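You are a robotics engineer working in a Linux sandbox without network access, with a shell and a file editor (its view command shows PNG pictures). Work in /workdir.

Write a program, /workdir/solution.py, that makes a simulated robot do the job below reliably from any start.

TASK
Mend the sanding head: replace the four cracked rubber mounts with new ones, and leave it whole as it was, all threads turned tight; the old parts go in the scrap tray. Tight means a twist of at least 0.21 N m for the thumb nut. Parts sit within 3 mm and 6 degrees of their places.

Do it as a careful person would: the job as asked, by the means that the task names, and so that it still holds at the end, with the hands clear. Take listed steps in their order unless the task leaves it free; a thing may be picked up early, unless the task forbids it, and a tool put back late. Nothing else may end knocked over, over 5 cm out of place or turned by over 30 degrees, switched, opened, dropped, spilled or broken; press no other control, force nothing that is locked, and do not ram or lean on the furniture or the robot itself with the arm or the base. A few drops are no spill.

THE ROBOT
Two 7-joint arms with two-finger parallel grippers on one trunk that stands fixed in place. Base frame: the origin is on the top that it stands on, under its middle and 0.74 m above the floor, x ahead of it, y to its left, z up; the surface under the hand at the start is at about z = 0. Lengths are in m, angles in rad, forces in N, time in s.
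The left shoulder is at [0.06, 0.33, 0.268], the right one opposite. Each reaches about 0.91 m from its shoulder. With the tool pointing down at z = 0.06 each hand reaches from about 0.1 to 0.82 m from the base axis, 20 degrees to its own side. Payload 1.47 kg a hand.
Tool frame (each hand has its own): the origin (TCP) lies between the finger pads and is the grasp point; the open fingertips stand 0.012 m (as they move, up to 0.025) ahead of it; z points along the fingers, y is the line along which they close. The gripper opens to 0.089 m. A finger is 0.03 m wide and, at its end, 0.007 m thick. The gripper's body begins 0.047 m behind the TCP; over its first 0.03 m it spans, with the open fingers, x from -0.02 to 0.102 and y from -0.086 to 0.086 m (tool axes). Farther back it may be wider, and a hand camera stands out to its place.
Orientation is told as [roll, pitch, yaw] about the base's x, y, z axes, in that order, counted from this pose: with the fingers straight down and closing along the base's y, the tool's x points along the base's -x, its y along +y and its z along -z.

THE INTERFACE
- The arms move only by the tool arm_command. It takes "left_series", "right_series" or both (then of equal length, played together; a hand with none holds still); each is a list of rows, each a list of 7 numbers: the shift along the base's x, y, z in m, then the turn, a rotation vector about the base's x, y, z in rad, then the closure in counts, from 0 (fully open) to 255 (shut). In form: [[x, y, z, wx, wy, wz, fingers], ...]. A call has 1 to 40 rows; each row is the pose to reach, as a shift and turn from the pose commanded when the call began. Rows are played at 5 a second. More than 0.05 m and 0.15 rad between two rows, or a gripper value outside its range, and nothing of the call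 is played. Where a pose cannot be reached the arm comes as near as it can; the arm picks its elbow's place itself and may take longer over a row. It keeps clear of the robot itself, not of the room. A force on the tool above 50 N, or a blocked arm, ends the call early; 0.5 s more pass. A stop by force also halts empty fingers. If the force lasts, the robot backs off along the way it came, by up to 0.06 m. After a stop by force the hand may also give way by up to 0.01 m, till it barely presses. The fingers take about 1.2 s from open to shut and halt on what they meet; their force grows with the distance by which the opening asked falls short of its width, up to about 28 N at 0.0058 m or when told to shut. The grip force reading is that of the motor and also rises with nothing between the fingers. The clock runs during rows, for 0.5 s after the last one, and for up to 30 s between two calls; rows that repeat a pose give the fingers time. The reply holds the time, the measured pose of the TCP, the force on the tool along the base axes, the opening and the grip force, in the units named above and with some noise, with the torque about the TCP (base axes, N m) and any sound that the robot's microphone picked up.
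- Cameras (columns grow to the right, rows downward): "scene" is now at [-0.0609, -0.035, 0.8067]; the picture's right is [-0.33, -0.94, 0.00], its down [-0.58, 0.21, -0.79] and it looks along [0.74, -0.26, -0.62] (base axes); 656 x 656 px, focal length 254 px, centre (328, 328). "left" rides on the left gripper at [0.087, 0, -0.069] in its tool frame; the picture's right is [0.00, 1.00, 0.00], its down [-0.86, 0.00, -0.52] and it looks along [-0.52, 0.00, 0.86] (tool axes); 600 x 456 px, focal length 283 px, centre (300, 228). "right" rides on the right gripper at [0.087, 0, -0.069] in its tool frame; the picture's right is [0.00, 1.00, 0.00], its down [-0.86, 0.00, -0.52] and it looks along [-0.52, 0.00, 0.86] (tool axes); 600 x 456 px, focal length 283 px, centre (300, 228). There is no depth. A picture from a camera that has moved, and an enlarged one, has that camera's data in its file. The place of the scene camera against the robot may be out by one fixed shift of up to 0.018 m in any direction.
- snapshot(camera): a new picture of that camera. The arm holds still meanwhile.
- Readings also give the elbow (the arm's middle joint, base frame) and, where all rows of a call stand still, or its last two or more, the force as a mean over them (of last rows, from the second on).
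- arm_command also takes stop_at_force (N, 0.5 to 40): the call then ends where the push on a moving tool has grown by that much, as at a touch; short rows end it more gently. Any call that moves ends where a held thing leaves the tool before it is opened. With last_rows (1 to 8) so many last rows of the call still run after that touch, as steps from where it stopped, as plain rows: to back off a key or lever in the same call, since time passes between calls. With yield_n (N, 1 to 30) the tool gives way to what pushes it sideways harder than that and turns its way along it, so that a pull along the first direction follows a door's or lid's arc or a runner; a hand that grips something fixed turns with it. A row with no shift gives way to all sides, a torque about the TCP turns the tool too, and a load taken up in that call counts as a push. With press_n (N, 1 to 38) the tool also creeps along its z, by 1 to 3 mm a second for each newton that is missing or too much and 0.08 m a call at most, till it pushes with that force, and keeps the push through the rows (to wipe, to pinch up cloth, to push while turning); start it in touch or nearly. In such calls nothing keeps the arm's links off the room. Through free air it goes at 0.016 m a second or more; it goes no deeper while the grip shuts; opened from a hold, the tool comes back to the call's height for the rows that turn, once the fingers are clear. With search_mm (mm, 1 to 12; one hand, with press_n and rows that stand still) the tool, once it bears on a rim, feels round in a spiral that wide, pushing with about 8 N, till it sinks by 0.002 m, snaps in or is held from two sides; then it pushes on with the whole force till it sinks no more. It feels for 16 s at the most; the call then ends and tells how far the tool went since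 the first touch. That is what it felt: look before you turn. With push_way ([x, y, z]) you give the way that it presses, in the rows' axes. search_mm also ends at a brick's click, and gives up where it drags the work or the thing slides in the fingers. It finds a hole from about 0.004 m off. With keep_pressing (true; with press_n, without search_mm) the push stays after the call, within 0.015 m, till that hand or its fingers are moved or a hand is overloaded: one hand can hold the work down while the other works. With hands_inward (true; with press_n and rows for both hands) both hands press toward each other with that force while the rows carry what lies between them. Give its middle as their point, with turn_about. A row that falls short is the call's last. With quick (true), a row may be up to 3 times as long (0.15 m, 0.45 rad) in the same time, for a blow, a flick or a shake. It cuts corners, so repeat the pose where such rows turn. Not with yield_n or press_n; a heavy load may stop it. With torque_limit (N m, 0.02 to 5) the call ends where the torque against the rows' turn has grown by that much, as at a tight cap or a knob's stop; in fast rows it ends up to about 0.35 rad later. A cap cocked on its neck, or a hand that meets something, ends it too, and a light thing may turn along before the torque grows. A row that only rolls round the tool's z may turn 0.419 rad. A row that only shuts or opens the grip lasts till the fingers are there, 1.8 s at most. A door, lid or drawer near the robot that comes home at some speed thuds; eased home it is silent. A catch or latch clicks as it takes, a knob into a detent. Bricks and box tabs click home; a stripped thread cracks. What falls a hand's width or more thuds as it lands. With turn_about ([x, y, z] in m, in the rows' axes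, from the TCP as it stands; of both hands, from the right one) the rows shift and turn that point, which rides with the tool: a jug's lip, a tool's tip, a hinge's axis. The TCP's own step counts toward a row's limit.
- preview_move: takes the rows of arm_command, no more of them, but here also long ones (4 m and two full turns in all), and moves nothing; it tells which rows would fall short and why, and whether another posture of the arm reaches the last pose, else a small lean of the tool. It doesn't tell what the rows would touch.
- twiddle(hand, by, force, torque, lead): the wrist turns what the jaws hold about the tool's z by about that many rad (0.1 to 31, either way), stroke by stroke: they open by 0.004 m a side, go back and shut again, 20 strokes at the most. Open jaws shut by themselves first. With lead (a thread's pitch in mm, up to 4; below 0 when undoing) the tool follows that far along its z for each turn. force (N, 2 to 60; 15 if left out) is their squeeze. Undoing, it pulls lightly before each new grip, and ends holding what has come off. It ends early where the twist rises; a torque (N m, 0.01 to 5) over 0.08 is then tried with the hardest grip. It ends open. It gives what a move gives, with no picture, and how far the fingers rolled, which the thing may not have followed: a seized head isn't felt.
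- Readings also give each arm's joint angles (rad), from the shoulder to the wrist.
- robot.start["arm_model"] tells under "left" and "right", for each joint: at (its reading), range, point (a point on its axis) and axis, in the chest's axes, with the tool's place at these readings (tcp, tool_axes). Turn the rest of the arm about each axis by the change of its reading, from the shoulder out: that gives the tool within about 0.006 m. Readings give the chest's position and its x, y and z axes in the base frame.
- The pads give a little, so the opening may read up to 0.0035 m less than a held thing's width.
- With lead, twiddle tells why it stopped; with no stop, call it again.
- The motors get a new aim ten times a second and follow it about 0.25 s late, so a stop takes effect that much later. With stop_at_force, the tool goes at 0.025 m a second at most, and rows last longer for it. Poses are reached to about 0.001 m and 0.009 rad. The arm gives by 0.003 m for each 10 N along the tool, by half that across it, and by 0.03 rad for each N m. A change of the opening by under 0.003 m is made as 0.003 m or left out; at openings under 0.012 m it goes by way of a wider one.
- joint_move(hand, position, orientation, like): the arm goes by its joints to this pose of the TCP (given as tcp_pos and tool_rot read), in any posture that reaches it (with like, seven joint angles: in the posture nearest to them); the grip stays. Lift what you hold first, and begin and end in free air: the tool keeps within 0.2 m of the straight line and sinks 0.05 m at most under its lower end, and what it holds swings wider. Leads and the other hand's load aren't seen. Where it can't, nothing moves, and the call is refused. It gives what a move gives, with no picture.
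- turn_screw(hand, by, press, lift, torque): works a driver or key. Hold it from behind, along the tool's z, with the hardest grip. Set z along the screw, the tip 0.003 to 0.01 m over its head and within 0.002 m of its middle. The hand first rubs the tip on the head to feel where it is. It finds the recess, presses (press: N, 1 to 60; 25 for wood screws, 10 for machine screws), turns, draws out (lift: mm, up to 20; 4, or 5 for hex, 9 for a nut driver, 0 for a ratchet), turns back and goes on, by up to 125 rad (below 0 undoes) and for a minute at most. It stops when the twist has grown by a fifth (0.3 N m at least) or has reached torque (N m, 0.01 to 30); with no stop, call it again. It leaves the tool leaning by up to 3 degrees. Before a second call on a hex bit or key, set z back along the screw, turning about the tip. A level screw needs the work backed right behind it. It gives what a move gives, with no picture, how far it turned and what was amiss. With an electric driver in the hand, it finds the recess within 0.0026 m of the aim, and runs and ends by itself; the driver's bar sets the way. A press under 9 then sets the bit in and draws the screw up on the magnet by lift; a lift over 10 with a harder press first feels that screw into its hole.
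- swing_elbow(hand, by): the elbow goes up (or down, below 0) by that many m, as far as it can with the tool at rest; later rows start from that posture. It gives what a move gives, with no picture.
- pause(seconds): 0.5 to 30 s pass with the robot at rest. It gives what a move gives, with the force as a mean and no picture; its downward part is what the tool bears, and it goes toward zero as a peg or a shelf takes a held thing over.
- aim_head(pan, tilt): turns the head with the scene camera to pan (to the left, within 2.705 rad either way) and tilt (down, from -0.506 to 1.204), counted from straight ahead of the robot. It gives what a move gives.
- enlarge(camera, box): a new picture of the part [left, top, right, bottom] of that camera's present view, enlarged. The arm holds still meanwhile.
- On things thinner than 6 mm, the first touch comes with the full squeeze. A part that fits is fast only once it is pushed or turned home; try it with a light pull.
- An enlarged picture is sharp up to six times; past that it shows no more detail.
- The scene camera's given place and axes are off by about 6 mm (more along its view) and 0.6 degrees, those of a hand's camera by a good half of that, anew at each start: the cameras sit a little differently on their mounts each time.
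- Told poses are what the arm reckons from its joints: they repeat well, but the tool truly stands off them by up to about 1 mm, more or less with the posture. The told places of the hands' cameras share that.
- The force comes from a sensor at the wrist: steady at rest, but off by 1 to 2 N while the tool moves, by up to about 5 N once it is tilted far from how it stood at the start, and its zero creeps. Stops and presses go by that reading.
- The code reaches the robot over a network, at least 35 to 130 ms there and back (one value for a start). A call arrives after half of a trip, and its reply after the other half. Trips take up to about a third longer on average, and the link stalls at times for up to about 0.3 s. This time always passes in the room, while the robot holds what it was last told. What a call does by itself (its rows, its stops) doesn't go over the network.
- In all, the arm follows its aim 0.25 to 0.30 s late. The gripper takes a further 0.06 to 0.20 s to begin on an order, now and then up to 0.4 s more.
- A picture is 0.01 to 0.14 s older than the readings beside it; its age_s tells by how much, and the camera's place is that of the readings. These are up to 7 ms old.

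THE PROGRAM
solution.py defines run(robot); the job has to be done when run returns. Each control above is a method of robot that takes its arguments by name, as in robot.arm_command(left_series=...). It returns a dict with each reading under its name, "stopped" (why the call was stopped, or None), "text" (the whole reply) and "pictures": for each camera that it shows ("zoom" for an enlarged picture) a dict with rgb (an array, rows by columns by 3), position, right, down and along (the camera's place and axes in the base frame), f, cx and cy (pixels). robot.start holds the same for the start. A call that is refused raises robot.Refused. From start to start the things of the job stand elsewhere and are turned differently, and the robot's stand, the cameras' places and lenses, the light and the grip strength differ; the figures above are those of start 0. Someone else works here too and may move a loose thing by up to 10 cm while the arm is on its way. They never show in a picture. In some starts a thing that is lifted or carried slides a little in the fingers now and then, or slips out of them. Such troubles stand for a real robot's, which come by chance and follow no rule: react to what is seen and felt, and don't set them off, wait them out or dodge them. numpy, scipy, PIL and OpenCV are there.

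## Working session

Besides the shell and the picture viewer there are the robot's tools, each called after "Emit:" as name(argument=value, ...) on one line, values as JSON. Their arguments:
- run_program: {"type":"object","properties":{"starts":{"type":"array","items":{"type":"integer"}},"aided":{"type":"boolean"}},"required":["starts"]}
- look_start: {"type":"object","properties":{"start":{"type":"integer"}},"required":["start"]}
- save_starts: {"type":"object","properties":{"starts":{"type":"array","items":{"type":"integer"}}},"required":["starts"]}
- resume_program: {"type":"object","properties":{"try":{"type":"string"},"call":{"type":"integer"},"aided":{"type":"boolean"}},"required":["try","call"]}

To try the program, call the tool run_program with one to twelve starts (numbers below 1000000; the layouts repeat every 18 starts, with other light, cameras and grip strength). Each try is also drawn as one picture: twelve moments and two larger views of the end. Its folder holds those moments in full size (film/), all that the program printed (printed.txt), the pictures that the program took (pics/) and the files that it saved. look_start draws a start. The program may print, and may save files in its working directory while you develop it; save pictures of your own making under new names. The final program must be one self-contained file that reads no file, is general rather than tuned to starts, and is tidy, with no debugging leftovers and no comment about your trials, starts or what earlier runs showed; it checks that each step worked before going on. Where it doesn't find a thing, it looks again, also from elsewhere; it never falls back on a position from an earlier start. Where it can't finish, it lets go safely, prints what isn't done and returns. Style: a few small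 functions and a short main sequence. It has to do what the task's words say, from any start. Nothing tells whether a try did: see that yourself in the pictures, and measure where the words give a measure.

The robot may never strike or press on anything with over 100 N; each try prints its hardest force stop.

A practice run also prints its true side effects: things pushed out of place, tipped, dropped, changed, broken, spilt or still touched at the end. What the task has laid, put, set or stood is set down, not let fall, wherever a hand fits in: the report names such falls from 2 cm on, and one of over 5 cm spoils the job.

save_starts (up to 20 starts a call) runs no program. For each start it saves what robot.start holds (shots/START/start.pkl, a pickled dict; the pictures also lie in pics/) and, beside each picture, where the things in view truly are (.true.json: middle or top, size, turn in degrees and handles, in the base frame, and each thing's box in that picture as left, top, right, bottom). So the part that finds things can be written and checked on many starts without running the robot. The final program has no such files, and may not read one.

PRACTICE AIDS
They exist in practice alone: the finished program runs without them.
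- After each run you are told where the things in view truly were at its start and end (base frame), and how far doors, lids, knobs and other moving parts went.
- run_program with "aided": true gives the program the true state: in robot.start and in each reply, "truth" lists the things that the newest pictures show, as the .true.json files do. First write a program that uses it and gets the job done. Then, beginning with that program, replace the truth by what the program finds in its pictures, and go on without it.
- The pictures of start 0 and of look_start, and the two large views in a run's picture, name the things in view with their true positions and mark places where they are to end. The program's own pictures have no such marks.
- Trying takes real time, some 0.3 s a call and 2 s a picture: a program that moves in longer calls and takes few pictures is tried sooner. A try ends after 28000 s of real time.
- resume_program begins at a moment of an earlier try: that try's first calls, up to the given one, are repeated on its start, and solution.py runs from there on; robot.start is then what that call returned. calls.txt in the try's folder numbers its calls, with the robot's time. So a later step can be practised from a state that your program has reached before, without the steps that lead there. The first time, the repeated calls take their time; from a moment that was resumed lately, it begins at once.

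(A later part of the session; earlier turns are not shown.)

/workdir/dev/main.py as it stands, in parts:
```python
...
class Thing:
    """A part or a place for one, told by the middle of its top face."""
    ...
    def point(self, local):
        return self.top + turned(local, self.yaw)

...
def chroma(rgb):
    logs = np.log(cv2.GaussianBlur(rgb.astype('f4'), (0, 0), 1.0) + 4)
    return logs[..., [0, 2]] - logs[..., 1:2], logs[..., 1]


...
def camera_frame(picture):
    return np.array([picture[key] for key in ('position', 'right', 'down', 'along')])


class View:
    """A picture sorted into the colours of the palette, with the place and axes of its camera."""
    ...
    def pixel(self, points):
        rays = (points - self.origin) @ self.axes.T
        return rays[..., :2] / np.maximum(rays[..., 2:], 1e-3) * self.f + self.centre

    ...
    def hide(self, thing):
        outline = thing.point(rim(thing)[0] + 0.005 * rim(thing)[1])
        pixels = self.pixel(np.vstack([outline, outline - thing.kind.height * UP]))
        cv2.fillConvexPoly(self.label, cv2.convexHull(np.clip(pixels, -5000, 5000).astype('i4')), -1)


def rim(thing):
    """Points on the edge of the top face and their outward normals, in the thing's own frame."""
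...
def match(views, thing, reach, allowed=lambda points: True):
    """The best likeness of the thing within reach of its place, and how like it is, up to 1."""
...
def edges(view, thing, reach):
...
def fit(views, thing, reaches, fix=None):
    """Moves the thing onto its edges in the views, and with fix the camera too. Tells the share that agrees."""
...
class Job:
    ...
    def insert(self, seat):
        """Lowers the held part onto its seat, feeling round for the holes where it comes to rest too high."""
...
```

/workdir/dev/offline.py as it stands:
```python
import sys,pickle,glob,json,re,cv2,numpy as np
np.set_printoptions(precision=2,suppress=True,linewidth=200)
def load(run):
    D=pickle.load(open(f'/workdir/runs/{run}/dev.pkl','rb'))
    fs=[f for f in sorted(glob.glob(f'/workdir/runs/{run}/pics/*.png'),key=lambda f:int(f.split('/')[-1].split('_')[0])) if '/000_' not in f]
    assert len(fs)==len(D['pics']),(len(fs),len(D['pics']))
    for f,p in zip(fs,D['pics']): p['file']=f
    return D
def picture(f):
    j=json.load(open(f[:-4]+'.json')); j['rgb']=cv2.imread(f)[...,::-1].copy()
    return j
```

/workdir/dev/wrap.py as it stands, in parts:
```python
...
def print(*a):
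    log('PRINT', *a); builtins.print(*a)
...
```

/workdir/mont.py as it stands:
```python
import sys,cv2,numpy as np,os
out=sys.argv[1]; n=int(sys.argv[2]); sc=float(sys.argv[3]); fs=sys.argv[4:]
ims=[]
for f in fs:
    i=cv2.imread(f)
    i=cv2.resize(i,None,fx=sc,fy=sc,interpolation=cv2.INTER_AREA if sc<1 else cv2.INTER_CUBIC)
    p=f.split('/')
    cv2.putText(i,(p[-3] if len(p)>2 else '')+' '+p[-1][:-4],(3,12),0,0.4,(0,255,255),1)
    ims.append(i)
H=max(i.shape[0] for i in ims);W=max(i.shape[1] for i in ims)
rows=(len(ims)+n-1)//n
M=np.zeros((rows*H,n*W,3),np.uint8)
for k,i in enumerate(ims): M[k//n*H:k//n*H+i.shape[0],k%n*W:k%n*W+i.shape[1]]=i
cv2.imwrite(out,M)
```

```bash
            self.play(np.c_[shares * shift, turns.as_rotvec()], **options)
            if shares[-1] == 1 or self.reply['stopped']:
                break
        return not self.reply['stopped']

    def level(self, z, **options):
        return self.go([*self.position[:2], z], **options)

    def feel(self, position, force=4):
        """A slow move that ends at a touch. True if it touched."""
        return not self.go(position, step=0.003, stop_at_force=force)

    def travel(self, position, yaw):
        """Up, across and down, with the elbow tucked in before the hand comes near the shoulder."""
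        if self.position[2] < TRAVEL_Z - 0.005:
            self.level(TRAVEL_Z)
        self.tuck_elbow()
        way = np.linspace(self.position, [*position[:2], max(TRAVEL_Z, position[2])], 50)
        near = way[apart(way, self.shoulder) < NEAR]
        if len(near) and apart(self.position, self.shoulder) > NEAR + 0.02:
            self.go(near[0])
            self.tuck_elbow()
        arrived = self.go(way[-1], yaw) and (position[2] >= TRAVEL_Z or self.go(position, yaw))
        if not arrived or apart(self.position, position) > 0.01:
            raise Unfinished('the arm is blocked or out of reach')

    def tuck_elbow(self):
        """An upright elbow would swing back into the wall or a shelf; leaning inward it stays low and clear."""
        lean = -self.mirror * turned(self.read('elbow') - self.shoulder, -self.bearing(self.position))[1]
        if lean > 0.08 or apart(self.position, self.shoulder) > NEAR + 0.02:
            return
        if lean > 0.01:
            self.note(self.robot.swing_elbow(hand=self.side, by=-0.03))
        elif not self.held and self.position[2] > TRAVEL_Z - 0.005:
            self.level(max(self.position[2], 0.23))
            like = [-np.pi / 2 - self.mirror * self.bearing(self.position), -0.6, 1.4, 2.1, 0.6, 1.2,
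                    self.read('joint angles')[6]]
            with suppress(self.robot.Refused):
                self.note(self.robot.joint_move(hand=self.side, position=self.position.tolist(), like=like,
                                                orientation=wrapped(self.angles).tolist()))

    def jaws(self, opening):
        self.closure = float(np.clip(255 * (1 - opening / 0.089), 0, 255))
        self.play(np.zeros((1, 6)), trust=0)

    def press(self, force, **options):
        return self.play(np.zeros((2 if options else 10, 6)), trust=1, press_n=force, **options)

    def twiddle(self, by, **options):
        self.tuck_elbow()
        return self.note(self.robot.twiddle(hand=self.side, by=by, lead=float(np.sign(by)) * THREAD_PITCH, **options))

    def look(self, point=None, radius=1.0):
        """A view from the hand at rest, enlarged round the point if one is given."""
        self.note(self.robot.pause(seconds=0.5), trust=0)
        frame = Rotation.from_euler('xyz', self.read('tool_rot')).apply(self.camera)
        frame[0] += self.read('tcp_pos')
        if point is None:
            picture = self.robot.snapshot(camera=self.side)['pictures'][self.side]
        else:
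            size, ray = np.array(self.lens['rgb'].shape[1::-1]), frame[1:] @ (point - frame[0])
            half = size * np.clip(self.lens['f'] * radius / ray[2] / size[1], 1 / 12, 1 / 2)
            middle = np.clip(size / 2 + self.lens['f'] * ray[:2] / ray[2], half, size - half)
            box = [int(round(edge)) for edge in np.r_[middle - half, middle + half]]
            picture = self.robot.enlarge(camera=self.side, box=box)['pictures']['zoom']
        if self.white is None:
            self.white = bench_tint(picture['rgb'])
        return View(picture, np.zeros(2) if self.white is None else self.white, frame, self.fix)


# ---------------------------------------------------------------- finding room

def opening_for(kind):
    return kind.width + 0.014


def hand_boxes(kind):
    """The open hand as boxes round the tool point: back, front, half width, underside."""
    half = opening_for(kind) / 2
    return [(-0.015, 0.015, half + 0.008, -0.025), (-0.018, 0.018, half + 0.016, -0.015),
            (-0.02, 0.02, half + 0.03, 0.01), (-0.02, 0.02, half + 0.042, 0.025),
            (-0.102, 0.02, 0.05, 0.047), (-0.02, 0.02, 0.086, 0.047), (-0.102, 0.05, 0.06, 0.08)]


def ease(hand, cloud, position, yaw, boxes):
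    """How well a pose suits the hand: its gap to the obstacles, up to 0.03 m, less what is awkward for the arm."""
    x, y, z = turned(cloud[cloud[:, 2] > position[2] - FINGERTIP - 0.001] - position, -yaw).T
    gap = min(np.max([back - x, x - front, abs(y) - half, 2 * (under - z)], 0).min(initial=0.03)
              for back, front, half, under in boxes)
    return gap - 0.1 * max(0, 0.3 - apart(position, hand.shoulder)) - (abs(hand.wrist_turn(position, yaw)) > 2.4)


class Bench:
    """What is known of the workplace: the head, the things, and where the green bench and the grey top lie bare."""
    STEP = 0.005

    def __init__(self, head, views, idle_hand):
        self.head, self.idle_hand, self.things = head, idle_hand, []
        self.cells = head.point(lattice(0.55, 0.4, self.STEP)) * FLAT
        u, v, _ = np.moveaxis(head.local(self.cells), -1, 0)
        self.green, grey = (self.opened(np.max([view.shows(colour, self.cells) for view in views], 0) > 0.9)
                            for colour in ('bench', 'grey'))
        hull = cv2.convexHull(cv2.findNonZero(self.green.astype('u1')))
        outline = cv2.fillConvexPoly(np.zeros(u.shape, 'u1'), hull, 1) > 0
        self.grey = grey & (u < u[outline].min()) & (v > v[outline].min()) & (apart(self.cells, 0) > 0.2)
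        self.clutter = ~self.green & (outline | (v > 0) & (u > u[outline].min())) & ((abs(u) > 0.1) | (abs(v) > 0.08))

    @staticmethod
    def opened(mask):
        return cv2.morphologyEx(mask.astype('u1'), cv2.MORPH_OPEN, np.ones((3, 3))) > 0

    def at(self, grid, points):
        index = np.round(self.head.local(points)[..., :2] / self.STEP).astype(int) + np.array(grid.shape) // 2
        index = np.clip(index, 0, np.array(grid.shape) - 1)
        return grid[index[..., 0], index[..., 1]]

    def seat(self, kind, u=0.0, v=0.0):
        yaw = self.head.yaw + (np.pi / 2 if kind in (OLD, NEW) else np.pi)
        return Thing(kind, self.head.point([u, v, kind.seat - PAD.seat]), yaw, loose=False)

    def add(self, thing):
        self.things.append(thing)
        return thing

    def obstacles(self, but=None):
        """Points on the tops of all that the hand must keep off; clutter of unknown shape counts as tall."""
        fixed = [lattice(0.086, 0.038, 0.01) + CARRIER_TOP * UP, lattice(0.055, 0.055, 0.01) + 0.008 * UP,
                 lattice(0.012, 0.03, 0.01) + [0, 0.065, 0.07], SPINDLE_TOP * UP]
        clouds = [self.head.point(points - PAD.seat * UP) for points in fixed]
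        clouds += [self.idle_hand + lattice(0.1, 0.1, 0.02), self.cells[::2, ::2][self.clutter[::2, ::2]] + 0.27 * UP]
        clouds += [thing.point(rim(thing)[0] if thing.kind is TRAY else
                               lattice(thing.kind.length / 2, thing.kind.width / 2, 0.008))
                   for thing in self.things if thing is not but]
        return np.vstack([cloud.reshape(-1, 3) for cloud in clouds])

    def parking_place(self, hand, kind):
        """A bare spot with room for the hand, near the head, and for a steel part on the green if it can be."""
        free = ~np.any([thing.covers(self.cells) for thing in self.things if thing.loose], 0)
        margin = self.STEP * np.max([cv2.distanceTransform((bare & free).astype('u1'), cv2.DIST_L2, 3)
                                     for bare in (self.green, self.grey)], 0)
        reach = apart(self.cells, hand.shoulder)
        spots = self.cells[::3, ::3][((margin > kind.width / 2 + 0.012) & (reach > 0.3) & (reach < 0.68))[::3, ::3]]
        cloud, footprint = self.obstacles(), lattice(kind.length / 2, kind.width / 2, 0.01)
        boxes = hand_boxes(kind) + [(-kind.length / 2, kind.length / 2, kind.width / 2, -0.1)]

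        def merit(place):
            edge = self.at(margin, place.point(footprint)).min()
            return -1 if edge < 0.012 else (
                ease(hand, cloud, place.top + kind.grip * UP, place.yaw, boxes) + 0.3 * min(edge, 0.04)
                - 0.04 * apart(place.top, self.head.top) - 0.002 * abs(place.yaw - self.head.yaw - np.pi)
                - 0.01 * ('grey' in kind.colour and self.at(self.grey, place.top)))
        best = max((Thing(kind, spot + kind.height * UP, self.head.yaw + turn * np.pi)
                    for spot in spots for turn in (1, 0.5, 1.5)), key=merit, default=None)
        if best is None or merit(best) < -0.012:
            raise Unfinished(f'there is no room to put the {kind.name} down')
        return best


# ---------------------------------------------------------------- first look

def guess_head(robot):
    """Where the pad, or failing that the middle of the bench, shows in the first pictures."""
    tints = [(picture, bench_tint(picture['rgb'])) for picture in robot.start['pictures'].values()]
    views = [View(picture, white, camera_frame(picture)) for picture, white in tints if white is not None]
    floor = lattice(0.8, 0.8, 0.01)
    green = [floor[(view.shows('bench', floor) > 0.9) & (apart(floor, 0) < 0.75)] for view in views]
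    if not sum(map(len, green)):
        raise Unfinished('the bench is not in view')
    middle = Thing(PAD, np.median(np.vstack(green), 0) + PAD.seat * UP)
    pad, score = match(views, middle, 0.3)
    return pad if score > 0.2 else middle


def find_head(hand, guess):
    """Finds the pad from above, then measures it from three sides, which also tells how the camera truly sits."""
    bearing = hand.bearing(guess.top)
    hand.level(0.305)
    hand.go(guess.top * FLAT + 0.305 * UP)
    for shift in ((0, 0, 0), (0.1, 0, 0), (0, 0.1, 0), (0, -0.1, 0)):
        hand.travel(guess.top * FLAT + 0.3 * UP + turned(shift, bearing), bearing + np.pi)
        views = [hand.look()]
        head, score = match(views, guess, 0.25)
        if score > 0.5:
            break
    else:
        raise Unfinished('the sanding head was not found')
    head.yaw = bearing + wrapped(head.yaw - bearing, np.pi)
    for u, turn in ((0, 1.5), (0, 1), (-0.04, 0.5), (0.05, 0.5)):
        hand.travel(head.point([u, 0, 0.065]), head.yaw + turn * np.pi)
        views.append(hand.look())
    if fit(views[1:], head, (0.012, 0.005, 0.002), hand.fix) < 0.5:
        raise Unfinished('the sanding head could not be measured')
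    return head, views


def stand_aside(hand, head):
    """Takes the idle hand out of the way if it hangs over the open side of the workplace."""
    u, v, z = head.local(hand.position)
    if v < 0:
        hand.go(head.point([u - 0.05, min(v, -0.45), z]))
    return hand.position


# ---------------------------------------------------------------- the job

class Job:
    def __init__(self, robot):
        guess = guess_head(robot)
        self.hand, self.idle = (Hand(robot, side) for side in ('left', 'right')[::1 if guess.top[1] > 0 else -1])
        self.guess, self.bench, self.spare_mounts = guess, None, []

    def survey(self):
        head, views = find_head(self.hand, self.guess)
        idle_hand = stand_aside(self.idle, head)
        views += [self.look_over(head, *pose) for pose in BENCH_VIEWS]
        bench = self.bench = Bench(head, views, idle_hand)
        self.tray, self.block = (bench.add(match(views, Thing(kind, head.top * FLAT + 0.016 * UP), 0.4)[0])
                                 for kind in (TRAY, BLOCK))
        self.tray.top[2] = TRAY.height
        bench.clutter = bench.opened(bench.clutter & ~self.tray.covers(bench.cells, 0.03)
                                     & ~self.block.covers(bench.cells, 0.03))
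        self.parts = {kind: bench.add(bench.seat(kind)) for kind in (PAD, NUT, WASHER, PLATE)}
        self.old_mounts = [bench.add(bench.seat(OLD, *hole)) for hole in MOUNT_HOLES]
        self.locate(self.tray)
        self.find_spares()

    def look_over(self, head, u, v, turn):
        self.hand.travel(head.point([u, v, 0.13]), head.yaw + turn * np.pi)
        return self.hand.look()

    def look_down(self, thing):
        """Brings the camera over the thing, with a long thing lying across the picture."""
        def station(yaw):
            return thing.top * FLAT + max(TRAVEL_Z, thing.top[2] + 0.08) * UP \
                + turned([0.08 - 0.4 * thing.kind.width, 0, 0], yaw)
        hand, cloud = self.hand, self.bench.obstacles()
        yaws = thing.yaw + np.pi * np.array([0, 0.5, 1, 1.5] if thing.round else [0.5, 1.5])
        yaw = max(yaws, key=lambda yaw: ease(hand, cloud, station(yaw), yaw, hand_boxes(thing.kind))
                  - 0.002 * abs(wrapped(yaw - hand.angles[2])))
        hand.travel(station(yaw), yaw)
        return hand.look(thing.top, 0.02 + 0.6 * thing.kind.length)

    def spot(self, thing):
        """Measures the thing at or near its place; the view that showed it, or None."""
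        for _ in range(3):
            view = self.look_down(thing)
            found, score = match([view], thing, 0.015 + thing.kind.width / 2)
            if score < 0.4:
                return None
            share = fit([view], found, (0.004, 0.0015))
            settled = apart(found.top, thing.top) < 0.012 and abs(found.yaw - thing.yaw) < 0.3
            thing.move_to(found)
            if settled:
                return view if share > 0.3 else None
        return None

    def locate(self, thing):
        return self.spot(thing) or self.search(thing)

    def search(self, thing):
        """Looks over the whole workplace for a thing that has fallen or was moved."""
        bench, kind = self.bench, thing.kind
        others = [other for other in bench.things if other is not thing and other.kind.colour == kind.colour]
        open_ground = ~bench.clutter & (cv2.dilate((bench.green | bench.grey).astype('u1'), np.ones((3, 3))) > 0)
        head_top = CARRIER_TOP if self.parts[PLATE].loose or kind is PLATE else PLATE.seat
        for pose in BENCH_VIEWS + [(0.0, -0.05, 1.5), (0.1, -0.05, 1)]:
            view = self.look_over(bench.head, *pose)
            for other in others:
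                view.hide(other)
            for floor, reach in ((0, 0.5), (head_top, 0.09)):
                middle = Thing(kind, bench.head.top * FLAT + (floor + kind.height) * UP, thing.yaw)
                found, score = match([view], middle, reach, lambda points: bench.at(open_ground, points) | (floor > 0))
                if score > 0.4:
                    thing.move_to(found)
                    close_view = self.spot(thing)
                    if close_view:
                        return close_view
        raise Unfinished(f'the {kind.name} was not found')

    def find_spares(self):
        view = self.locate(self.block)
        self.bench.things = [thing for thing in self.bench.things if thing not in self.spare_mounts]
        self.spare_mounts = []
        for _ in MOUNT_HOLES:
            mount, score = match([view], Thing(NEW, self.block.top + (NEW.height - STUD) * UP, self.block.yaw), 0.1,
                                 self.block.covers)
            if score > 0.35:
                view.hide(mount)
                self.spare_mounts.append(self.bench.add(mount))

    def grip_yaw(self, thing, top):
        cloud, boxes = self.bench.obstacles(but=thing), hand_boxes(thing.kind)
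        turns = np.radians(np.arange(-180, 180, 15) if thing.round else [0, 180])
        return thing.yaw + max(turns, key=lambda turn: ease(self.hand, cloud, top + thing.kind.grip * UP,
                                                            thing.yaw + turn, boxes) - 0.002 * abs(turn))

    def pick(self, thing):
        hand, kind = self.hand, thing.kind
        if thing.loose:
            self.locate(thing)
        yaw = self.grip_yaw(thing, thing.top) if thing.loose else thing.yaw
        grip = thing.top + kind.grip * UP
        hand.travel(grip * FLAT + TRAVEL_Z * UP, yaw)
        hand.jaws(opening_for(kind))
        hand.go(thing.top + (FINGERTIP + 0.01) * UP, yaw)
        if hand.feel(grip, 6):
            hand.level(hand.position[2] + 0.001)
        if kind is NUT and not thing.loose:
            self.undo_nut(grip)
        hand.jaws(0)
        hand.held = thing
        hand.level(hand.position[2] + 0.012, step=0.004)
        thing.loose = True
        hand.level(TRAVEL_Z)

    def undo_nut(self, grip):
        for _ in range(6):
            if 'come off' in self.hand.twiddle(-25):
                return
        raise Unfinished('the nut does not come off')

    def release(self, place):
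        hand, thing = self.hand, self.hand.held
        hand.held = None
        thing.move_to(place)
        hand.jaws(opening_for(thing.kind))
        hand.level(hand.position[2] + 0.03, step=0.015)

    def set_down(self, place):
        rest = place.top + place.kind.grip * UP
        self.hand.travel(rest + 0.04 * UP, place.yaw)
        if not self.hand.feel(rest - 0.008 * UP) or self.hand.position[2] > rest[2] + 0.012:
            raise Unfinished(f'the place for the {place.kind.name} is not clear')
        self.release(place)

    def scrap(self, spot):
        self.locate(self.tray)
        top = self.tray.point([*spot, TRAY_FLOOR])
        self.set_down(Thing(OLD, top, self.grip_yaw(self.hand.held, top)))

    def insert(self, seat):
        """Lowers the held part onto its seat, feeling round for the holes where it comes to rest too high."""
        hand, kind = self.hand, seat.kind
        home = seat.top + kind.grip * UP
        entry = {NEW: STUD, PLATE: 0.028, WASHER: 0.018, NUT: 0.012, PAD: 0.02}[kind]
        rests_at = home[2] + (0.0085 if kind is NUT else 0)
        hand.travel(home + (entry + 0.01) * UP, seat.yaw)
        hand.feel(home - 0.004 * UP)
        if kind is PAD:
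            hand.press(25)
        for width in (4, 4, 8):
            if hand.position[2] < rests_at + 0.0015:
                break
            hand.press(25 if kind is PAD else 8, search_mm=width)
        thing = hand.held
        if kind is NUT:
            self.tighten_nut(home)
            hand.held = thing
        self.release(seat)
        if not self.sits_home(seat):
            thing.loose = True
            raise Lost(f'the {kind.name} does not sit in its place')

    def tighten_nut(self, home):
        self.hand.held = None
        for _ in range(6):
            if 'torque asked for' in self.hand.twiddle(25, torque=NUT_TWIST):
                return
            self.hand.level(home[2] + 0.002, step=0.003, stop_at_force=6)
        raise Unfinished('the nut does not come tight')

    def sits_home(self, seat):
        """Touches the top of a fitted part, beside the spindle, to tell its height."""
        touch = seat.point([0, 0, STUD] if seat.kind is NEW else [0.021, 0, 0]) + FINGERTIP * UP
        self.hand.level(touch[2] + 0.02)
        self.hand.jaws(0)
        self.hand.go(touch + 0.02 * UP, seat.yaw)
        self.hand.feel(touch - 0.005 * UP)
        return abs(self.hand.position[2] - touch[2]) < 0.0025

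    def transfer(self, thing, deliver, *where):
        for tries_left in range(3, -1, -1):
            try:
                self.pick(thing)
                return deliver(*where)
            except Lost:
                if not tries_left:
                    raise
                self.hand.jaws(opening_for(thing.kind))
                if thing.loose:
                    self.search(thing)

    def take_apart(self):
        places = {kind: self.bench.add(self.bench.parking_place(self.hand, kind)) for kind in (PLATE, WASHER, PAD, NUT)}
        for kind, part in self.parts.items():
            self.bench.things.remove(places[kind])
            self.transfer(part, self.set_down, places[kind])

    def scrap_old_mounts(self):
        for mount, spot in zip(self.old_mounts, SCRAP_SPOTS):
            self.transfer(mount, self.scrap, spot)

    def fit_new_mounts(self):
        for hole in MOUNT_HOLES:
            self.find_spares()
            if not self.spare_mounts:
                raise Unfinished('no new mount is left on the block')
            self.transfer(self.spare_mounts.pop(), self.insert, self.bench.seat(NEW, *hole))

    def put_together(self):
        for kind in (PLATE, WASHER, NUT, PAD):
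            self.transfer(self.parts[kind], self.insert, self.bench.seat(kind))

    def stand_clear(self):
        with suppress(Unfinished):
            if self.hand.held:
                self.set_down(self.bench.parking_place(self.hand, self.hand.held.kind))
        self.hand.level(max(self.hand.position[2], 0.25))


def run(robot):
    job, steps = None, [Job.survey, Job.take_apart, Job.scrap_old_mounts, Job.fit_new_mounts, Job.put_together]
    try:
        job = Job(robot)
        while steps:
            steps[0](job)
            steps.pop(0)
    except (Unfinished, robot.Refused) as trouble:
        print(f'Stopped: {trouble}. Not done:', ', '.join(step.__name__.replace('_', ' ') for step in steps))
    if job:
        job.stand_clear()
E
sed -i 's/^from collections import namedtuple/from collections import namedtuple\nfrom contextlib import suppress/' dev/main.py
cat > dev/wrap.py <<'E'

# ======== development wrapper
import builtins, pickle, traceback, time as _time
np.set_printoptions(precision=4, suppress=True, linewidth=200)
LOG = open('log.txt', 'w')
TRUTH, DEV = {}, {}
def log(*a):
    builtins.print(*a, file=LOG, flush=True)
def print(*a):
    log('PRINT', *a); builtins.print(*a)
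def _short(t):
    return f"{t['name'][:9]} {t['centre']} y{t['yaw']} t{t['tilt']}"
class Cap(BaseException):
    pass
class Spy:
    def __init__(s, robot):
        s._r = robot; s.start = robot.start; s.Refused = robot.Refused; s.n = 0; s.seen = set(); s.last = None; s.pics = []; s.t0 = _time.time(); s.tries = 0
    def __getattr__(s, name):
        f = getattr(s._r, name)
        def call(**kw):
            s.tries += 1
            if s.tries > 1100 or _time.time() - s.t0 > 2700: raise Cap
            try: r = f(**kw)
            except s.Refused as e:
                log('REFUSED', name, e); raise
            s.n += 1
            side = next((k[:-7] for k in kw if k.endswith('_series')), kw.get('hand', DEV['job'].hand.side if name == 'pause' else None))
            opts = {k: v for k, v in kw.items() if not k.endswith('_series') and k not in ('hand', 'like', 'position', 'orientation', 'seconds')}
            if side:
                extra = [l[:170] for l in r['text'].split('\n') if not l.startswith(('time', 'left_', 'right_', 'chest', 'head pan', 'hardest press', 'stops so far')) and 'joints allow' not in l]
                g = lambda k: np.array(r[side + '_' + k]); s.last = {k: r[side + '_' + k] for k in ('tcp_pos', 'tool_rot', 'width')}
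                log(f"  {s.n} {name[:7]} t={r['time']} p={g('tcp_pos')} r={g('tool_rot')} F={g('ft_force')} w={g('width')} q={g('joint angles').round(2)}", opts or '', extra or '')
                if name == 'twiddle' and 'keys' not in DEV: DEV['keys'] = 1; log('      T keys', list(r))
            else:
                log(f"  {s.n} {name}")
                h = DEV['job'].hand
                s.pics.append(dict(n=s.n, arm=s.last, truth=r.get('truth'), fix=h.fix.copy(), held=h.held.kind.name if h.held else None))
            if r.get('truth') is not None:
                TRUTH['now'] = [t for t in r['truth'] if 'centre' in t and any(k in t['name'] for k in ('pad', 'nut', 'washer', 'mount', 'tray', 'block')) and 'walnut' not in t['name']]
                new = [_short(t) for t in TRUTH['now'] if _short(t) not in s.seen]
                s.seen.update(new)
                if new: log('      T', '; '.join(new))
            return r
        return call
NAMES = {'pad': 'sanding pad', 'plate': 'pad plate', 'washer': 'washer', 'nut': 'nut', 'old mount': 'cracked', 'new mount': 'new rubber', 'tray': 'tray', 'block': 'block'}
def _err(thing):
    c = [t for t in TRUTH.get('now', []) if NAMES[thing.kind.name] in t['name']]
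    if not c: return 'no truth'
    t = min(c, key=lambda t: np.linalg.norm(np.array(t['centre'][:2]) - thing.top[:2]))
    return f"err {((thing.top[:2] - t['centre'][:2]) * 1e3).round(1)} yaw {np.degrees(wrapped(thing.yaw - np.radians(t['yaw']), np.pi / 2)) * (not thing.round):.1f} tilt {t['tilt']}"
def _hook(owner, name, before=None, after=None):
    f = owner[name] if isinstance(owner, dict) else getattr(owner, name)
    def g(*a, **k):
        memo = before(*a, **k) if before else None
        try: r = f(*a, **k)
        except Unfinished as e:
            if not getattr(e, 'told', 0): e.told = 1; log('RAISE', type(e).__name__, e, 'in', name)
            raise
        if after: after(r, memo, *a, **k)
        return r
    g.__name__ = name
    if isinstance(owner, dict): owner[name] = g
    else: setattr(owner, name, g)
G = globals()
_hook(Job, '__init__', before=lambda s, robot: DEV.update(job=s))
_hook(G, 'match', after=lambda r, m, *a, **k: DEV.update(score=r[1]))
_hook(G, 'fit', after=lambda r, m, *a, **k: DEV.update(share=r))
_hook(G, 'find_head', after=lambda r, m, hand, guess: log('head', r[0].top, round(np.degrees(r[0].yaw), 2), _err(r[0]), 'share %.2f' % DEV['share'], 'fix', hand.fix, 'guess off %.3f' % apart(guess.top, r[0].top)))
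_hook(Job, 'spot', before=lambda s, t, *a: t.top.copy(), after=lambda r, m, s, t, *a: log('spot' if r else 'NOSPOT', t.kind.name, 'score %.2f share %.2f' % (DEV['score'], DEV['share']), _err(t), 'moved %.1f' % (1e3 * apart(m, t.top))))
_hook(Job, 'search', before=lambda s, t: log('SEARCH', t.kind.name), after=lambda r, m, s, t: log('FOUND', t.kind.name, t.top, _err(t)))
_hook(Job, 'find_spares', after=lambda r, m, s: log('spares', len(s.spare_mounts)))
_hook(Job, 'pick', before=lambda s, t: log('pick', t.kind.name))
_hook(Job, 'insert', before=lambda s, t: log('insert', t.kind.name))
_hook(Job, 'set_down', before=lambda s, t: log('set_down', t.kind.name))
_hook(Job, 'transfer')
_hook(Job, 'release', before=lambda s, p: log('release', p.kind.name, 'dz %.1f' % (1e3 * (s.hand.position[2] - p.top[2] - p.kind.grip))))
_hook(Job, 'sits_home', after=lambda r, m, s, seat: log('home' if r else 'NOTHOME', seat.kind.name, 'dz %.1f' % (1e3 * (s.hand.position[2] - seat.top[2] - FINGERTIP - STUD * (seat.kind.name == 'new mount')))))
_hook(Bench, 'parking_place', after=lambda r, m, s, hand, kind: (log('park', kind.name, s.head.local(r.top)[:2], round(np.degrees(r.yaw - s.head.yaw)), 'r %.2f' % apart(r.top, hand.shoulder)), dev_map(s, r)))
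def dev_map(bench, extra):
    im = np.dstack([bench.grey * 120, bench.green * 160 + bench.grey * 80, bench.grey * 120]).astype('u1')
    bench.things.append(extra); c = bench.obstacles(); bench.things.pop(); i = np.round(bench.head.local(c)[:, :2] / bench.STEP).astype(int) + np.array(im.shape[:2]) // 2
    ok = (i >= 0).all(1) & (i < im.shape[:2]).all(1); im[i[ok, 0], i[ok, 1]] = np.c_[255 - np.minimum(c[ok, 2], .27) * 900, 0 * c[ok, 2], 255 + 0 * c[ok, 2]]
    cv2.imwrite('map.png', cv2.resize(im.transpose(1, 0, 2)[::-1], None, fx=2, fy=2, interpolation=0))
#EXTRA
_run = run
def run(robot):
    spy = DEV['spy'] = Spy(robot)
    try: _run(spy); spy.snapshot(camera=DEV['job'].hand.side)
    except (Exception, Cap): log('CRASH', traceback.format_exc()); builtins.print(traceback.format_exc()[-300:])
    j = DEV['job']
    pickle.dump(dict(pics=spy.pics, head=(j.bench.head.top, j.bench.head.yaw) if j.bench else None, white=j.hand.white, fix=j.hand.fix, camera=j.hand.camera), open('dev.pkl', 'wb'))
    log('END calls', spy.n, 'real', round(_time.time() - spy.t0))
E
cat > build.sh <<'E'
#!/bin/bash
# build.sh [extra.py]
cd /workdir; python3 - "$1" <<'P'
import sys
w=open('dev/wrap.py').read()
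if sys.argv[1]: w=w.replace('#EXTRA',open(sys.argv[1]).read())
s=open('dev/main.py').read()+w
compile(s,'solution.py','exec'); open('solution.py','w').write(s)
P
E
chmod +x build.sh; cat > dev/x_survey.py <<'E'
def _plan(s):
    for kind in (PLATE, WASHER, PAD, NUT): s.bench.add(s.bench.parking_place(s.hand, kind))
    raise Unfinished('dev stop')
Job.take_apart = _plan
E
./build.sh dev/x_survey.py; python3 -m pyflakes dev/main.py 2>&1 | head; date
```

```text
python3.13: No module named pyflakes
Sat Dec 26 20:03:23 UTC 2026
```

Emit:
run_program(starts=[10,13], aided=true)

```text
start 10: the program ran to its end; ended at 54 s after 38 calls; force stops 0; side effects: none; picture: runs/016_start10/film.png
truly, at the start (base frame, m): new rubber mount middle [0.513, 0.248, 0.028], turned 56.0 degrees; new rubber mount middle [0.475, 0.273, 0.028], turned 56.0 degrees; new rubber mount middle [0.438, 0.298, 0.028], turned 56.0 degrees; new rubber mount middle [0.4, 0.323, 0.028], turned 56.0 degrees; pad plate middle [0.484, 0.435, 0.109], turned 45.0 degrees; sanding pad middle [0.484, 0.435, 0.124], turned 45.0 degrees; cracked rubber mount middle [0.453, 0.378, 0.092], turned 45.0 degrees; cracked rubber mount middle [0.428, 0.404, 0.092], turned 45.0 degrees; cracked rubber mount middle [0.515, 0.492, 0.092], turned 45.0 degrees; scrap tray top [0.65, 0.52, 0.004], turned 39.0 degrees; leaflet middle [0.314, 0.652, 0.133], turned 45.0 degrees; leaflet middle [-0.006, 0.459, 0.811], turned 45.0 degrees
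truly, at the end (base frame, m): new rubber mount middle [0.513, 0.248, 0.028], turned 56.0 degrees; new rubber mount middle [0.475, 0.273, 0.028], turned 56.0 degrees; new rubber mount middle [0.438, 0.298, 0.028], turned 56.0 degrees; new rubber mount middle [0.4, 0.323, 0.028], turned 56.0 degrees; sanding pad middle [0.484, 0.435, 0.124], turned 45.0 degrees; spares block middle [0.445, 0.269, 0.008], turned 56.0 degrees; scrap tray middle [0.65, 0.52, 0.015], turned 39.0 degrees
Stopped: dev stop. Not done:  plan, scrap old mounts, fit new mounts, put together

start 13: the program ran to its end; ended at 71 s after 55 calls; force stops 0; side effects: none; picture: runs/016_start13/film.png
truly, at the start (base frame, m): new rubber mount middle [0.331, -0.321, 0.028], turned -50.0 degrees; new rubber mount middle [0.366, -0.292, 0.028], turned -50.0 degrees; new rubber mount middle [0.4, -0.263, 0.028], turned -50.0 degrees; new rubber mount middle [0.434, -0.233, 0.028], turned -50.0 degrees; pad plate middle [0.47, -0.378, 0.109], turned -45.0 degrees; sanding pad middle [0.47, -0.378, 0.124], turned -45.0 degrees; cracked rubber mount middle [0.414, -0.347, 0.092], turned -45.0 degrees; cracked rubber mount middle [0.439, -0.322, 0.092], turned -45.0 degrees; cracked rubber mount middle [0.501, -0.435, 0.092], turned -45.0 degrees; cracked rubber mount middle [0.527, -0.409, 0.092], turned -45.0 degrees; scrap tray top [0.569, -0.496, 0.004], turned 114.0 degrees; spares block middle [0.37, -0.262, 0.008], turned -50.0 degrees; leaflet middle [0.683, -0.211, 0.133], turned -56.0 degrees; scrap tray middle [0.569, -0.496, 0.015], turned 114.0 degrees
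truly, at the end (base frame, m): new rubber mount middle [0.331, -0.321, 0.028], turned -50.0 degrees; new rubber mount middle [0.366, -0.292, 0.028], turned -50.0 degrees; new rubber mount middle [0.4, -0.263, 0.028], turned -50.0 degrees; new rubber mount middle [0.434, -0.233, 0.028], turned -50.0 degrees; pad plate middle [0.47, -0.378, 0.109], turned -45.0 degrees; sanding pad middle [0.47, -0.378, 0.124], turned -45.0 degrees; cracked rubber mount middle [0.414, -0.347, 0.092], turned -45.0 degrees; cracked rubber mount middle [0.439, -0.322, 0.092], turned -45.0 degrees; cracked rubber mount middle [0.527, -0.409, 0.092], turned -45.0 degrees; scrap tray top [0.569, -0.496, 0.004], turned 114.0 degrees; scrap tray middle [0.569, -0.496, 0.015], turned 114.0 degrees; walnut panel middle [0.732, -0.576, 0.047], turned -45.0 degrees; walnut panel middle [0.767, -0.541, 0.047], turned -45.0 degrees; panel rack middle [0.714, -0.594, 0.012], turned -45.0 degrees; spares block middle [0.37, -0.262, 0.008], turned -50.0 degrees; leaflet middle [0.683, -0.211, 0.133], turned -56.0 degrees
Stopped: the tray was not found. Not done: survey,  plan, scrap old mounts, fit new mounts, put together
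```

```bash
cd /workdir; for r in 016_start10 016_start13; do grep -v "^ " runs/$r/log.txt | cut -c1-220; done; R=runs/016_start13/pics; ls $R/*.png | tr '\n' ' ' | sed "s#$R/##g"; python3 mont.py /tmp/m.png 4 0.6 $(ls $R/*.png | tail -n +9 | head -8)
```

```text
head [0.4841 0.4354 0.141 ] 44.76 err [0.1 0.4] yaw -0.2 tilt 0 share 0.92 fix [ 0.0039  0.0036 -0.0014 -0.0035  0.006  -0.0049] guess off 0.012
spot tray score 0.83 share 0.97 err [-0.7  0.5] yaw -0.3 tilt 0 moved 7.4
spot block score 0.86 share 1.00 err [-0.3  0.6] yaw 0.1 tilt 0 moved 8.4
spares 3
park plate [ 0.02  -0.175] 180 r 0.56
park washer [ 0.005 -0.1  ] 90 r 0.50
park pad [-0.355 -0.115] 180 r 0.34
park nut [0.17  0.095] 90 r 0.56
PRINT Stopped: dev stop. Not done:  plan, scrap old mounts, fit new mounts, put together
END calls 38 real 49
head [ 0.47   -0.3785  0.141 ] -44.95 err [-0.  -0.5] yaw 0.0 tilt 0 share 0.86 fix [ 0.0009 -0.0008 -0.0026 -0.0032  0.0024  0.0071] guess off 0.017
NOSPOT tray score 0.00 share 0.42 no truth moved 565.0
SEARCH tray
RAISE Unfinished the tray was not found in search
PRINT Stopped: the tray was not found. Not done: survey,  plan, scrap old mounts, fit new mounts, put together
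END calls 55 real 64
000_left.png 000_right.png 000_scene.png 007_right.png 012_right.png 015_right.png 019_right.png 022_right.png 026_right.png 030_right.png 034_right.png 037_zoom.png 043_zoom.png 048_right.png 053_right.png 056_right.png 060_right.png 064_right.png 066_right.png 
```

View /tmp/m.png

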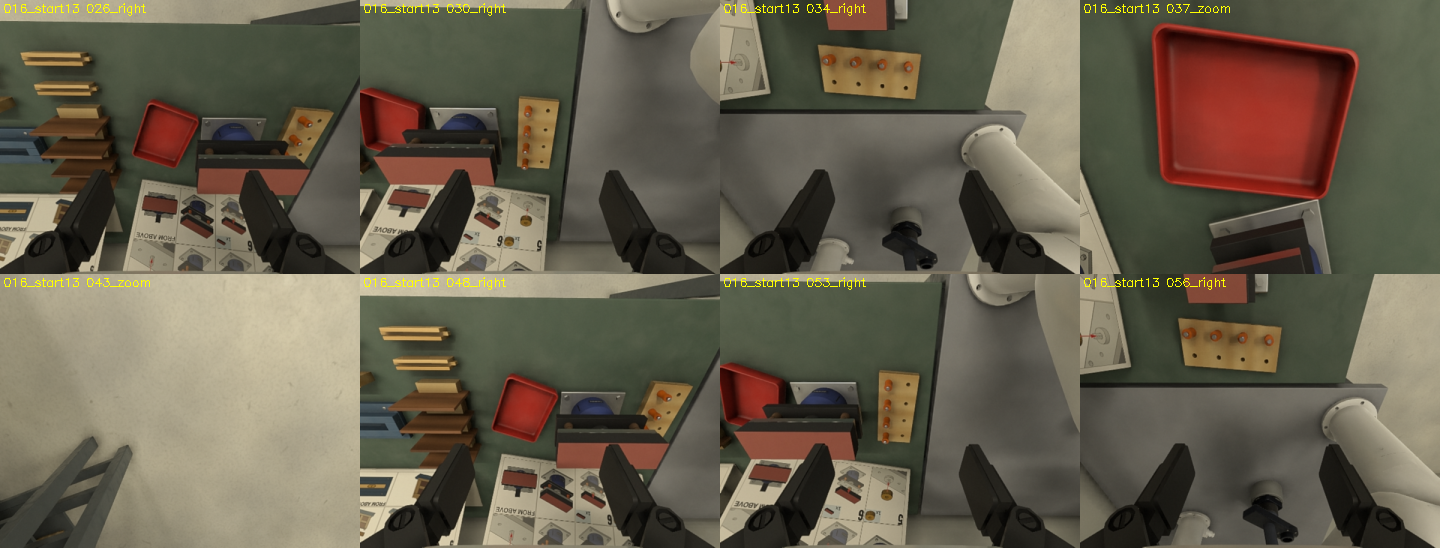

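```bash
cd /workdir; cat >> dev/offline.py <<'E'
sys.path.insert(0,'/workdir/dev')
import main as M
from scipy.spatial.transform import Rotation
def view(D,p):
    if isinstance(p,int): p=[q for q in D['pics'] if q['n']==p][0]
    pic=picture(p['file']); fr=Rotation.from_euler('xyz',p['arm']['tool_rot']).apply(D['camera']); fr[0]+=p['arm']['tcp_pos']
    v=M.View(pic,D['white'],fr,D['fix']); v.p=p; v.rgb=pic['rgb']; return v
COL=np.array([(0,110,0),(150,150,170),(230,230,200),(250,150,140),(255,0,0),(220,190,90),(255,120,0),(255,255,0),(110,60,20),(0,0,0)],'u1')
def labels(v): return COL[v.label][...,::-1]
def truth(v,name): return [t for t in v.p['truth'] or [] if name in t['name'] and 'centre' in t]
E
cat > /tmp/t.py <<'E'
import sys; sys.path.insert(0,'/workdir/dev')
from offline import *
D=load('016_start13'); z=[p for p in D['pics'] if 'zoom' in p['file']]; v=view(D,z[0])
t=truth(v,'tray')[0]; th=M.Thing(M.TRAY,[*t['centre'][:2],0.03],0.3)
f,s=M.match([v],th,0.07); print(f.top,np.degrees(f.yaw),s,t['centre'],t['yaw'])
for r in (0.004,0.0015): print([len(M.edges(v,f,r)[0])], M.edges(v,f,r)[2].sum(0)); print(M.fit([v],f,(r,)),f.top,np.degrees(f.yaw))
a=[v.rgb[...,::-1],labels(v)]
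D=load('016_start10'); z=[p for p in D['pics'] if 'zoom' in p['file']]; v=view(D,z[-1]); a+=[v.rgb[...,::-1],labels(v)]
t=truth(v,'block')[0]
for k in range(5):
    f,s=M.match([v],M.Thing(M.NEW,[*t['centre'][:2],0.04]),0.1); v.hide(f); print(f.top*1e3,s)
cv2.imwrite('/tmp/m.png',cv2.resize(np.hstack(a),None,fx=.7,fy=.7))
E
python3 /tmp/t.py
```

```text
[ 0.57 -0.5   0.03] 22.188733853924695 0.7917965 [0.569, -0.496, 0.015] 114.0
[58] [13 13  0]
0.6041666666666666 [ 0.57 -0.5   0.03] 23.64490285136395
[96] [0 0 0]
1.0 [ 0.57 -0.5   0.03] 23.665432858461624
[406.02 321.73  40.  ] 0.53288615
[438.12 298.81  40.  ] 0.50589156
[474.81 273.59  40.  ] 0.40898412
[506.91 254.1   40.  ] 0.2663591
[333.8 157.8  40. ] 0.0
```

View /tmp/m.png

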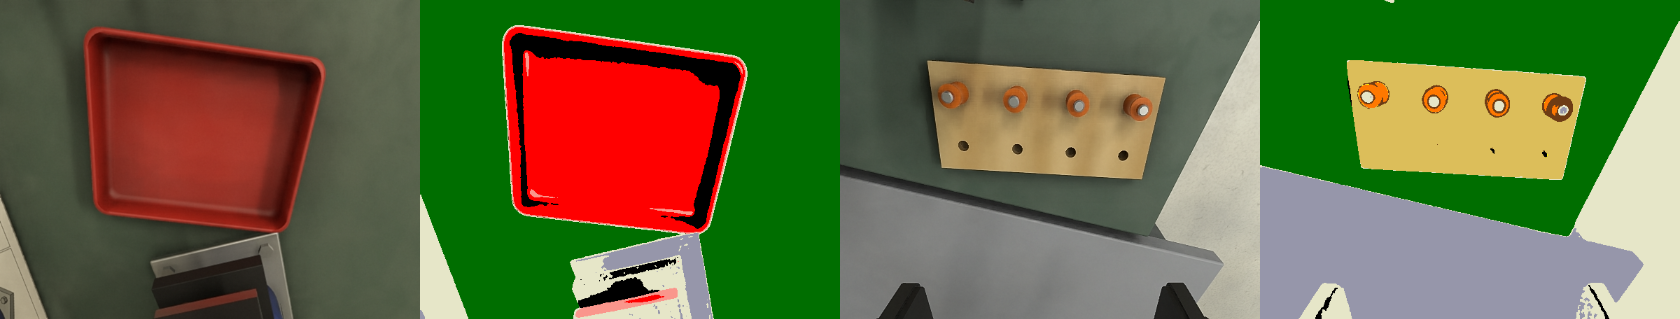

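```bash
cd /workdir; cat > /tmp/t.py <<'E'
import sys; sys.path.insert(0,'/workdir/dev')
from offline import *
import os
S={}
K={'sanding pad':M.PAD,'thumb nut':M.NUT,'washer':M.WASHER,'pad plate':M.PLATE,'cracked':M.OLD,'new rubber':M.NEW,'tray':M.TRAY,'block':M.BLOCK}
for run in sorted(os.listdir('runs')):
    if not os.path.exists(f'runs/{run}/dev.pkl'): continue
    try: D=load(run)
    except Exception as e: continue
    if D.get('white') is None: continue
    p0=picture(D['pics'][0]['file']); t,l=M.chroma(p0['rgb']); G=np.exp(np.median(l[(abs(t-D['white'][:2]).sum(2)<0.06)]))
    for p in D['pics']:
        if p['held'] or not p['truth']: continue
        pic=picture(p['file']); v=M.View(pic,D['white'][:2],M.camera_frame(pic),D['fix'])
        t,l=M.chroma(pic['rgb']); rgb=np.exp(np.dstack([t[...,0]-D['white'][0]-0.13,0*l,t[...,1]-D['white'][1]-0.11])+l[...,None])/G
        hsv=cv2.cvtColor(rgb.astype('f4'),cv2.COLOR_RGB2HSV); hsv[...,0]=(hsv[...,0]+60)%360-60
        for tr in p['truth']:
            for n,k in K.items():
                if n in tr['name'] and 'centre' in tr and tr['tilt']<5 and 'goal' not in tr['name']:
                    z=tr['centre'][2]+{M.PAD:.017,M.NUT:.006,M.WASHER:.003,M.PLATE:.005,M.OLD:.012,M.NEW:.012,M.TRAY:-0.011,M.BLOCK:.008}[k]
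                    if k in (M.NUT,M.WASHER,M.PLATE,M.OLD) and z>0.06: continue
                    th=M.Thing(k,[*tr['centre'][:2],z],np.radians(tr['yaw'])+np.pi/2*(k in(M.TRAY,M.BLOCK)))
                    d=th.top-v.origin
                    if np.linalg.norm(d[:2])>-d[2]*0.6 or (k.width<0.03 and 'zoom' not in p['file']): continue
                    px=v.pixel(th.point(M.rim(th)[0]*0.72)).round().astype(int); px=px[(px>=0).all(1)&(px<[600,456]).all(1)]
                    S.setdefault(n,[]).append(hsv[px[:,1],px[:,0]])
        g=(abs(t-D['white'][:2]).sum(2)<0.08)[::23,::23]; S.setdefault('bench',[]).append(hsv[::23,::23][g])
for n,a in S.items():
    a=np.vstack(a); print(n.ljust(12),len(a),'H',np.percentile(a[:,0],[3,15,50,85,97]).round(0),'S',np.percentile(a[:,1],[3,15,50,85,97]),'V',np.percentile(a[:,2],[3,15,50,85,97]))
im=np.full((500,1100,3),255,'u1'); cols=dict(zip(S,[(200,0,200),(0,0,255),(0,160,200),(0,120,255),(0,160,0),(255,0,0),(0,0,0),(200,200,0),(120,120,120)]))
for i,(n,a) in enumerate(S.items()):
    a=np.vstack(a); a=a[np.random.permutation(len(a))[:2500]]; cv2.putText(im,n,(900,20+20*i),0,.5,cols[n],2)
    for h,s,_ in a: cv2.circle(im,(int((h+30)*8 if h<70 else 800+(h-70)),int(490-s*480)),1,cols[n],-1)
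for h in range(-20,80,10): cv2.putText(im,str(h),((h+30)*8,12),0,.4,(0,0,0),1)
for s in range(1,10): cv2.putText(im,str(s/10),(0,490-s*48),0,.4,(0,0,0),1)
cv2.imwrite('/tmp/m.png',im)
E
python3 /tmp/t.py
```

```text
sanding pad  2904 H [ 8.  8.  9.  9. 10.] S [0.45 0.45 0.46 0.47 0.47] V [1.21 1.52 1.67 1.74 1.81]
tray         3598 H [2. 3. 3. 4. 4.] S [0.48 0.52 0.62 0.69 0.72] V [1.   1.16 1.47 1.68 1.76]
bench        34396 H [113. 123. 130. 134. 136.] S [0.1  0.11 0.13 0.14 0.15] V [0.59 0.77 0.98 1.14 1.31]
block        6900 H [23. 32. 37. 39. 40.] S [0.37 0.39 0.43 0.49 0.79] V [1.1  1.47 1.77 2.01 2.15]
new rubber   3011 H [ 20.  23.  25. 131. 170.] S [0.01 0.01 0.65 0.8  0.82] V [0.56 1.28 1.74 2.12 2.32]
thumb nut    192 H [42. 42. 43. 43. 44.] S [0.74 0.74 0.74 0.75 0.75] V [1.46 1.52 1.66 1.77 1.83]
pad plate    680 H [ 76.  99. 148. 218. 226.] S [0.01 0.01 0.02 0.08 0.12] V [0.22 1.34 1.84 2.56 2.83]
cracked      27 H [17. 23. 26. 54. 61.] S [0.03 0.03 0.41 0.42 0.43] V [0.69 0.87 1.06 1.57 1.58]
washer       288 H [ 51.  58.  83. 128. 137.] S [0.01 0.01 0.01 0.04 0.05] V [1.1  1.24 1.61 2.05 2.18]
```

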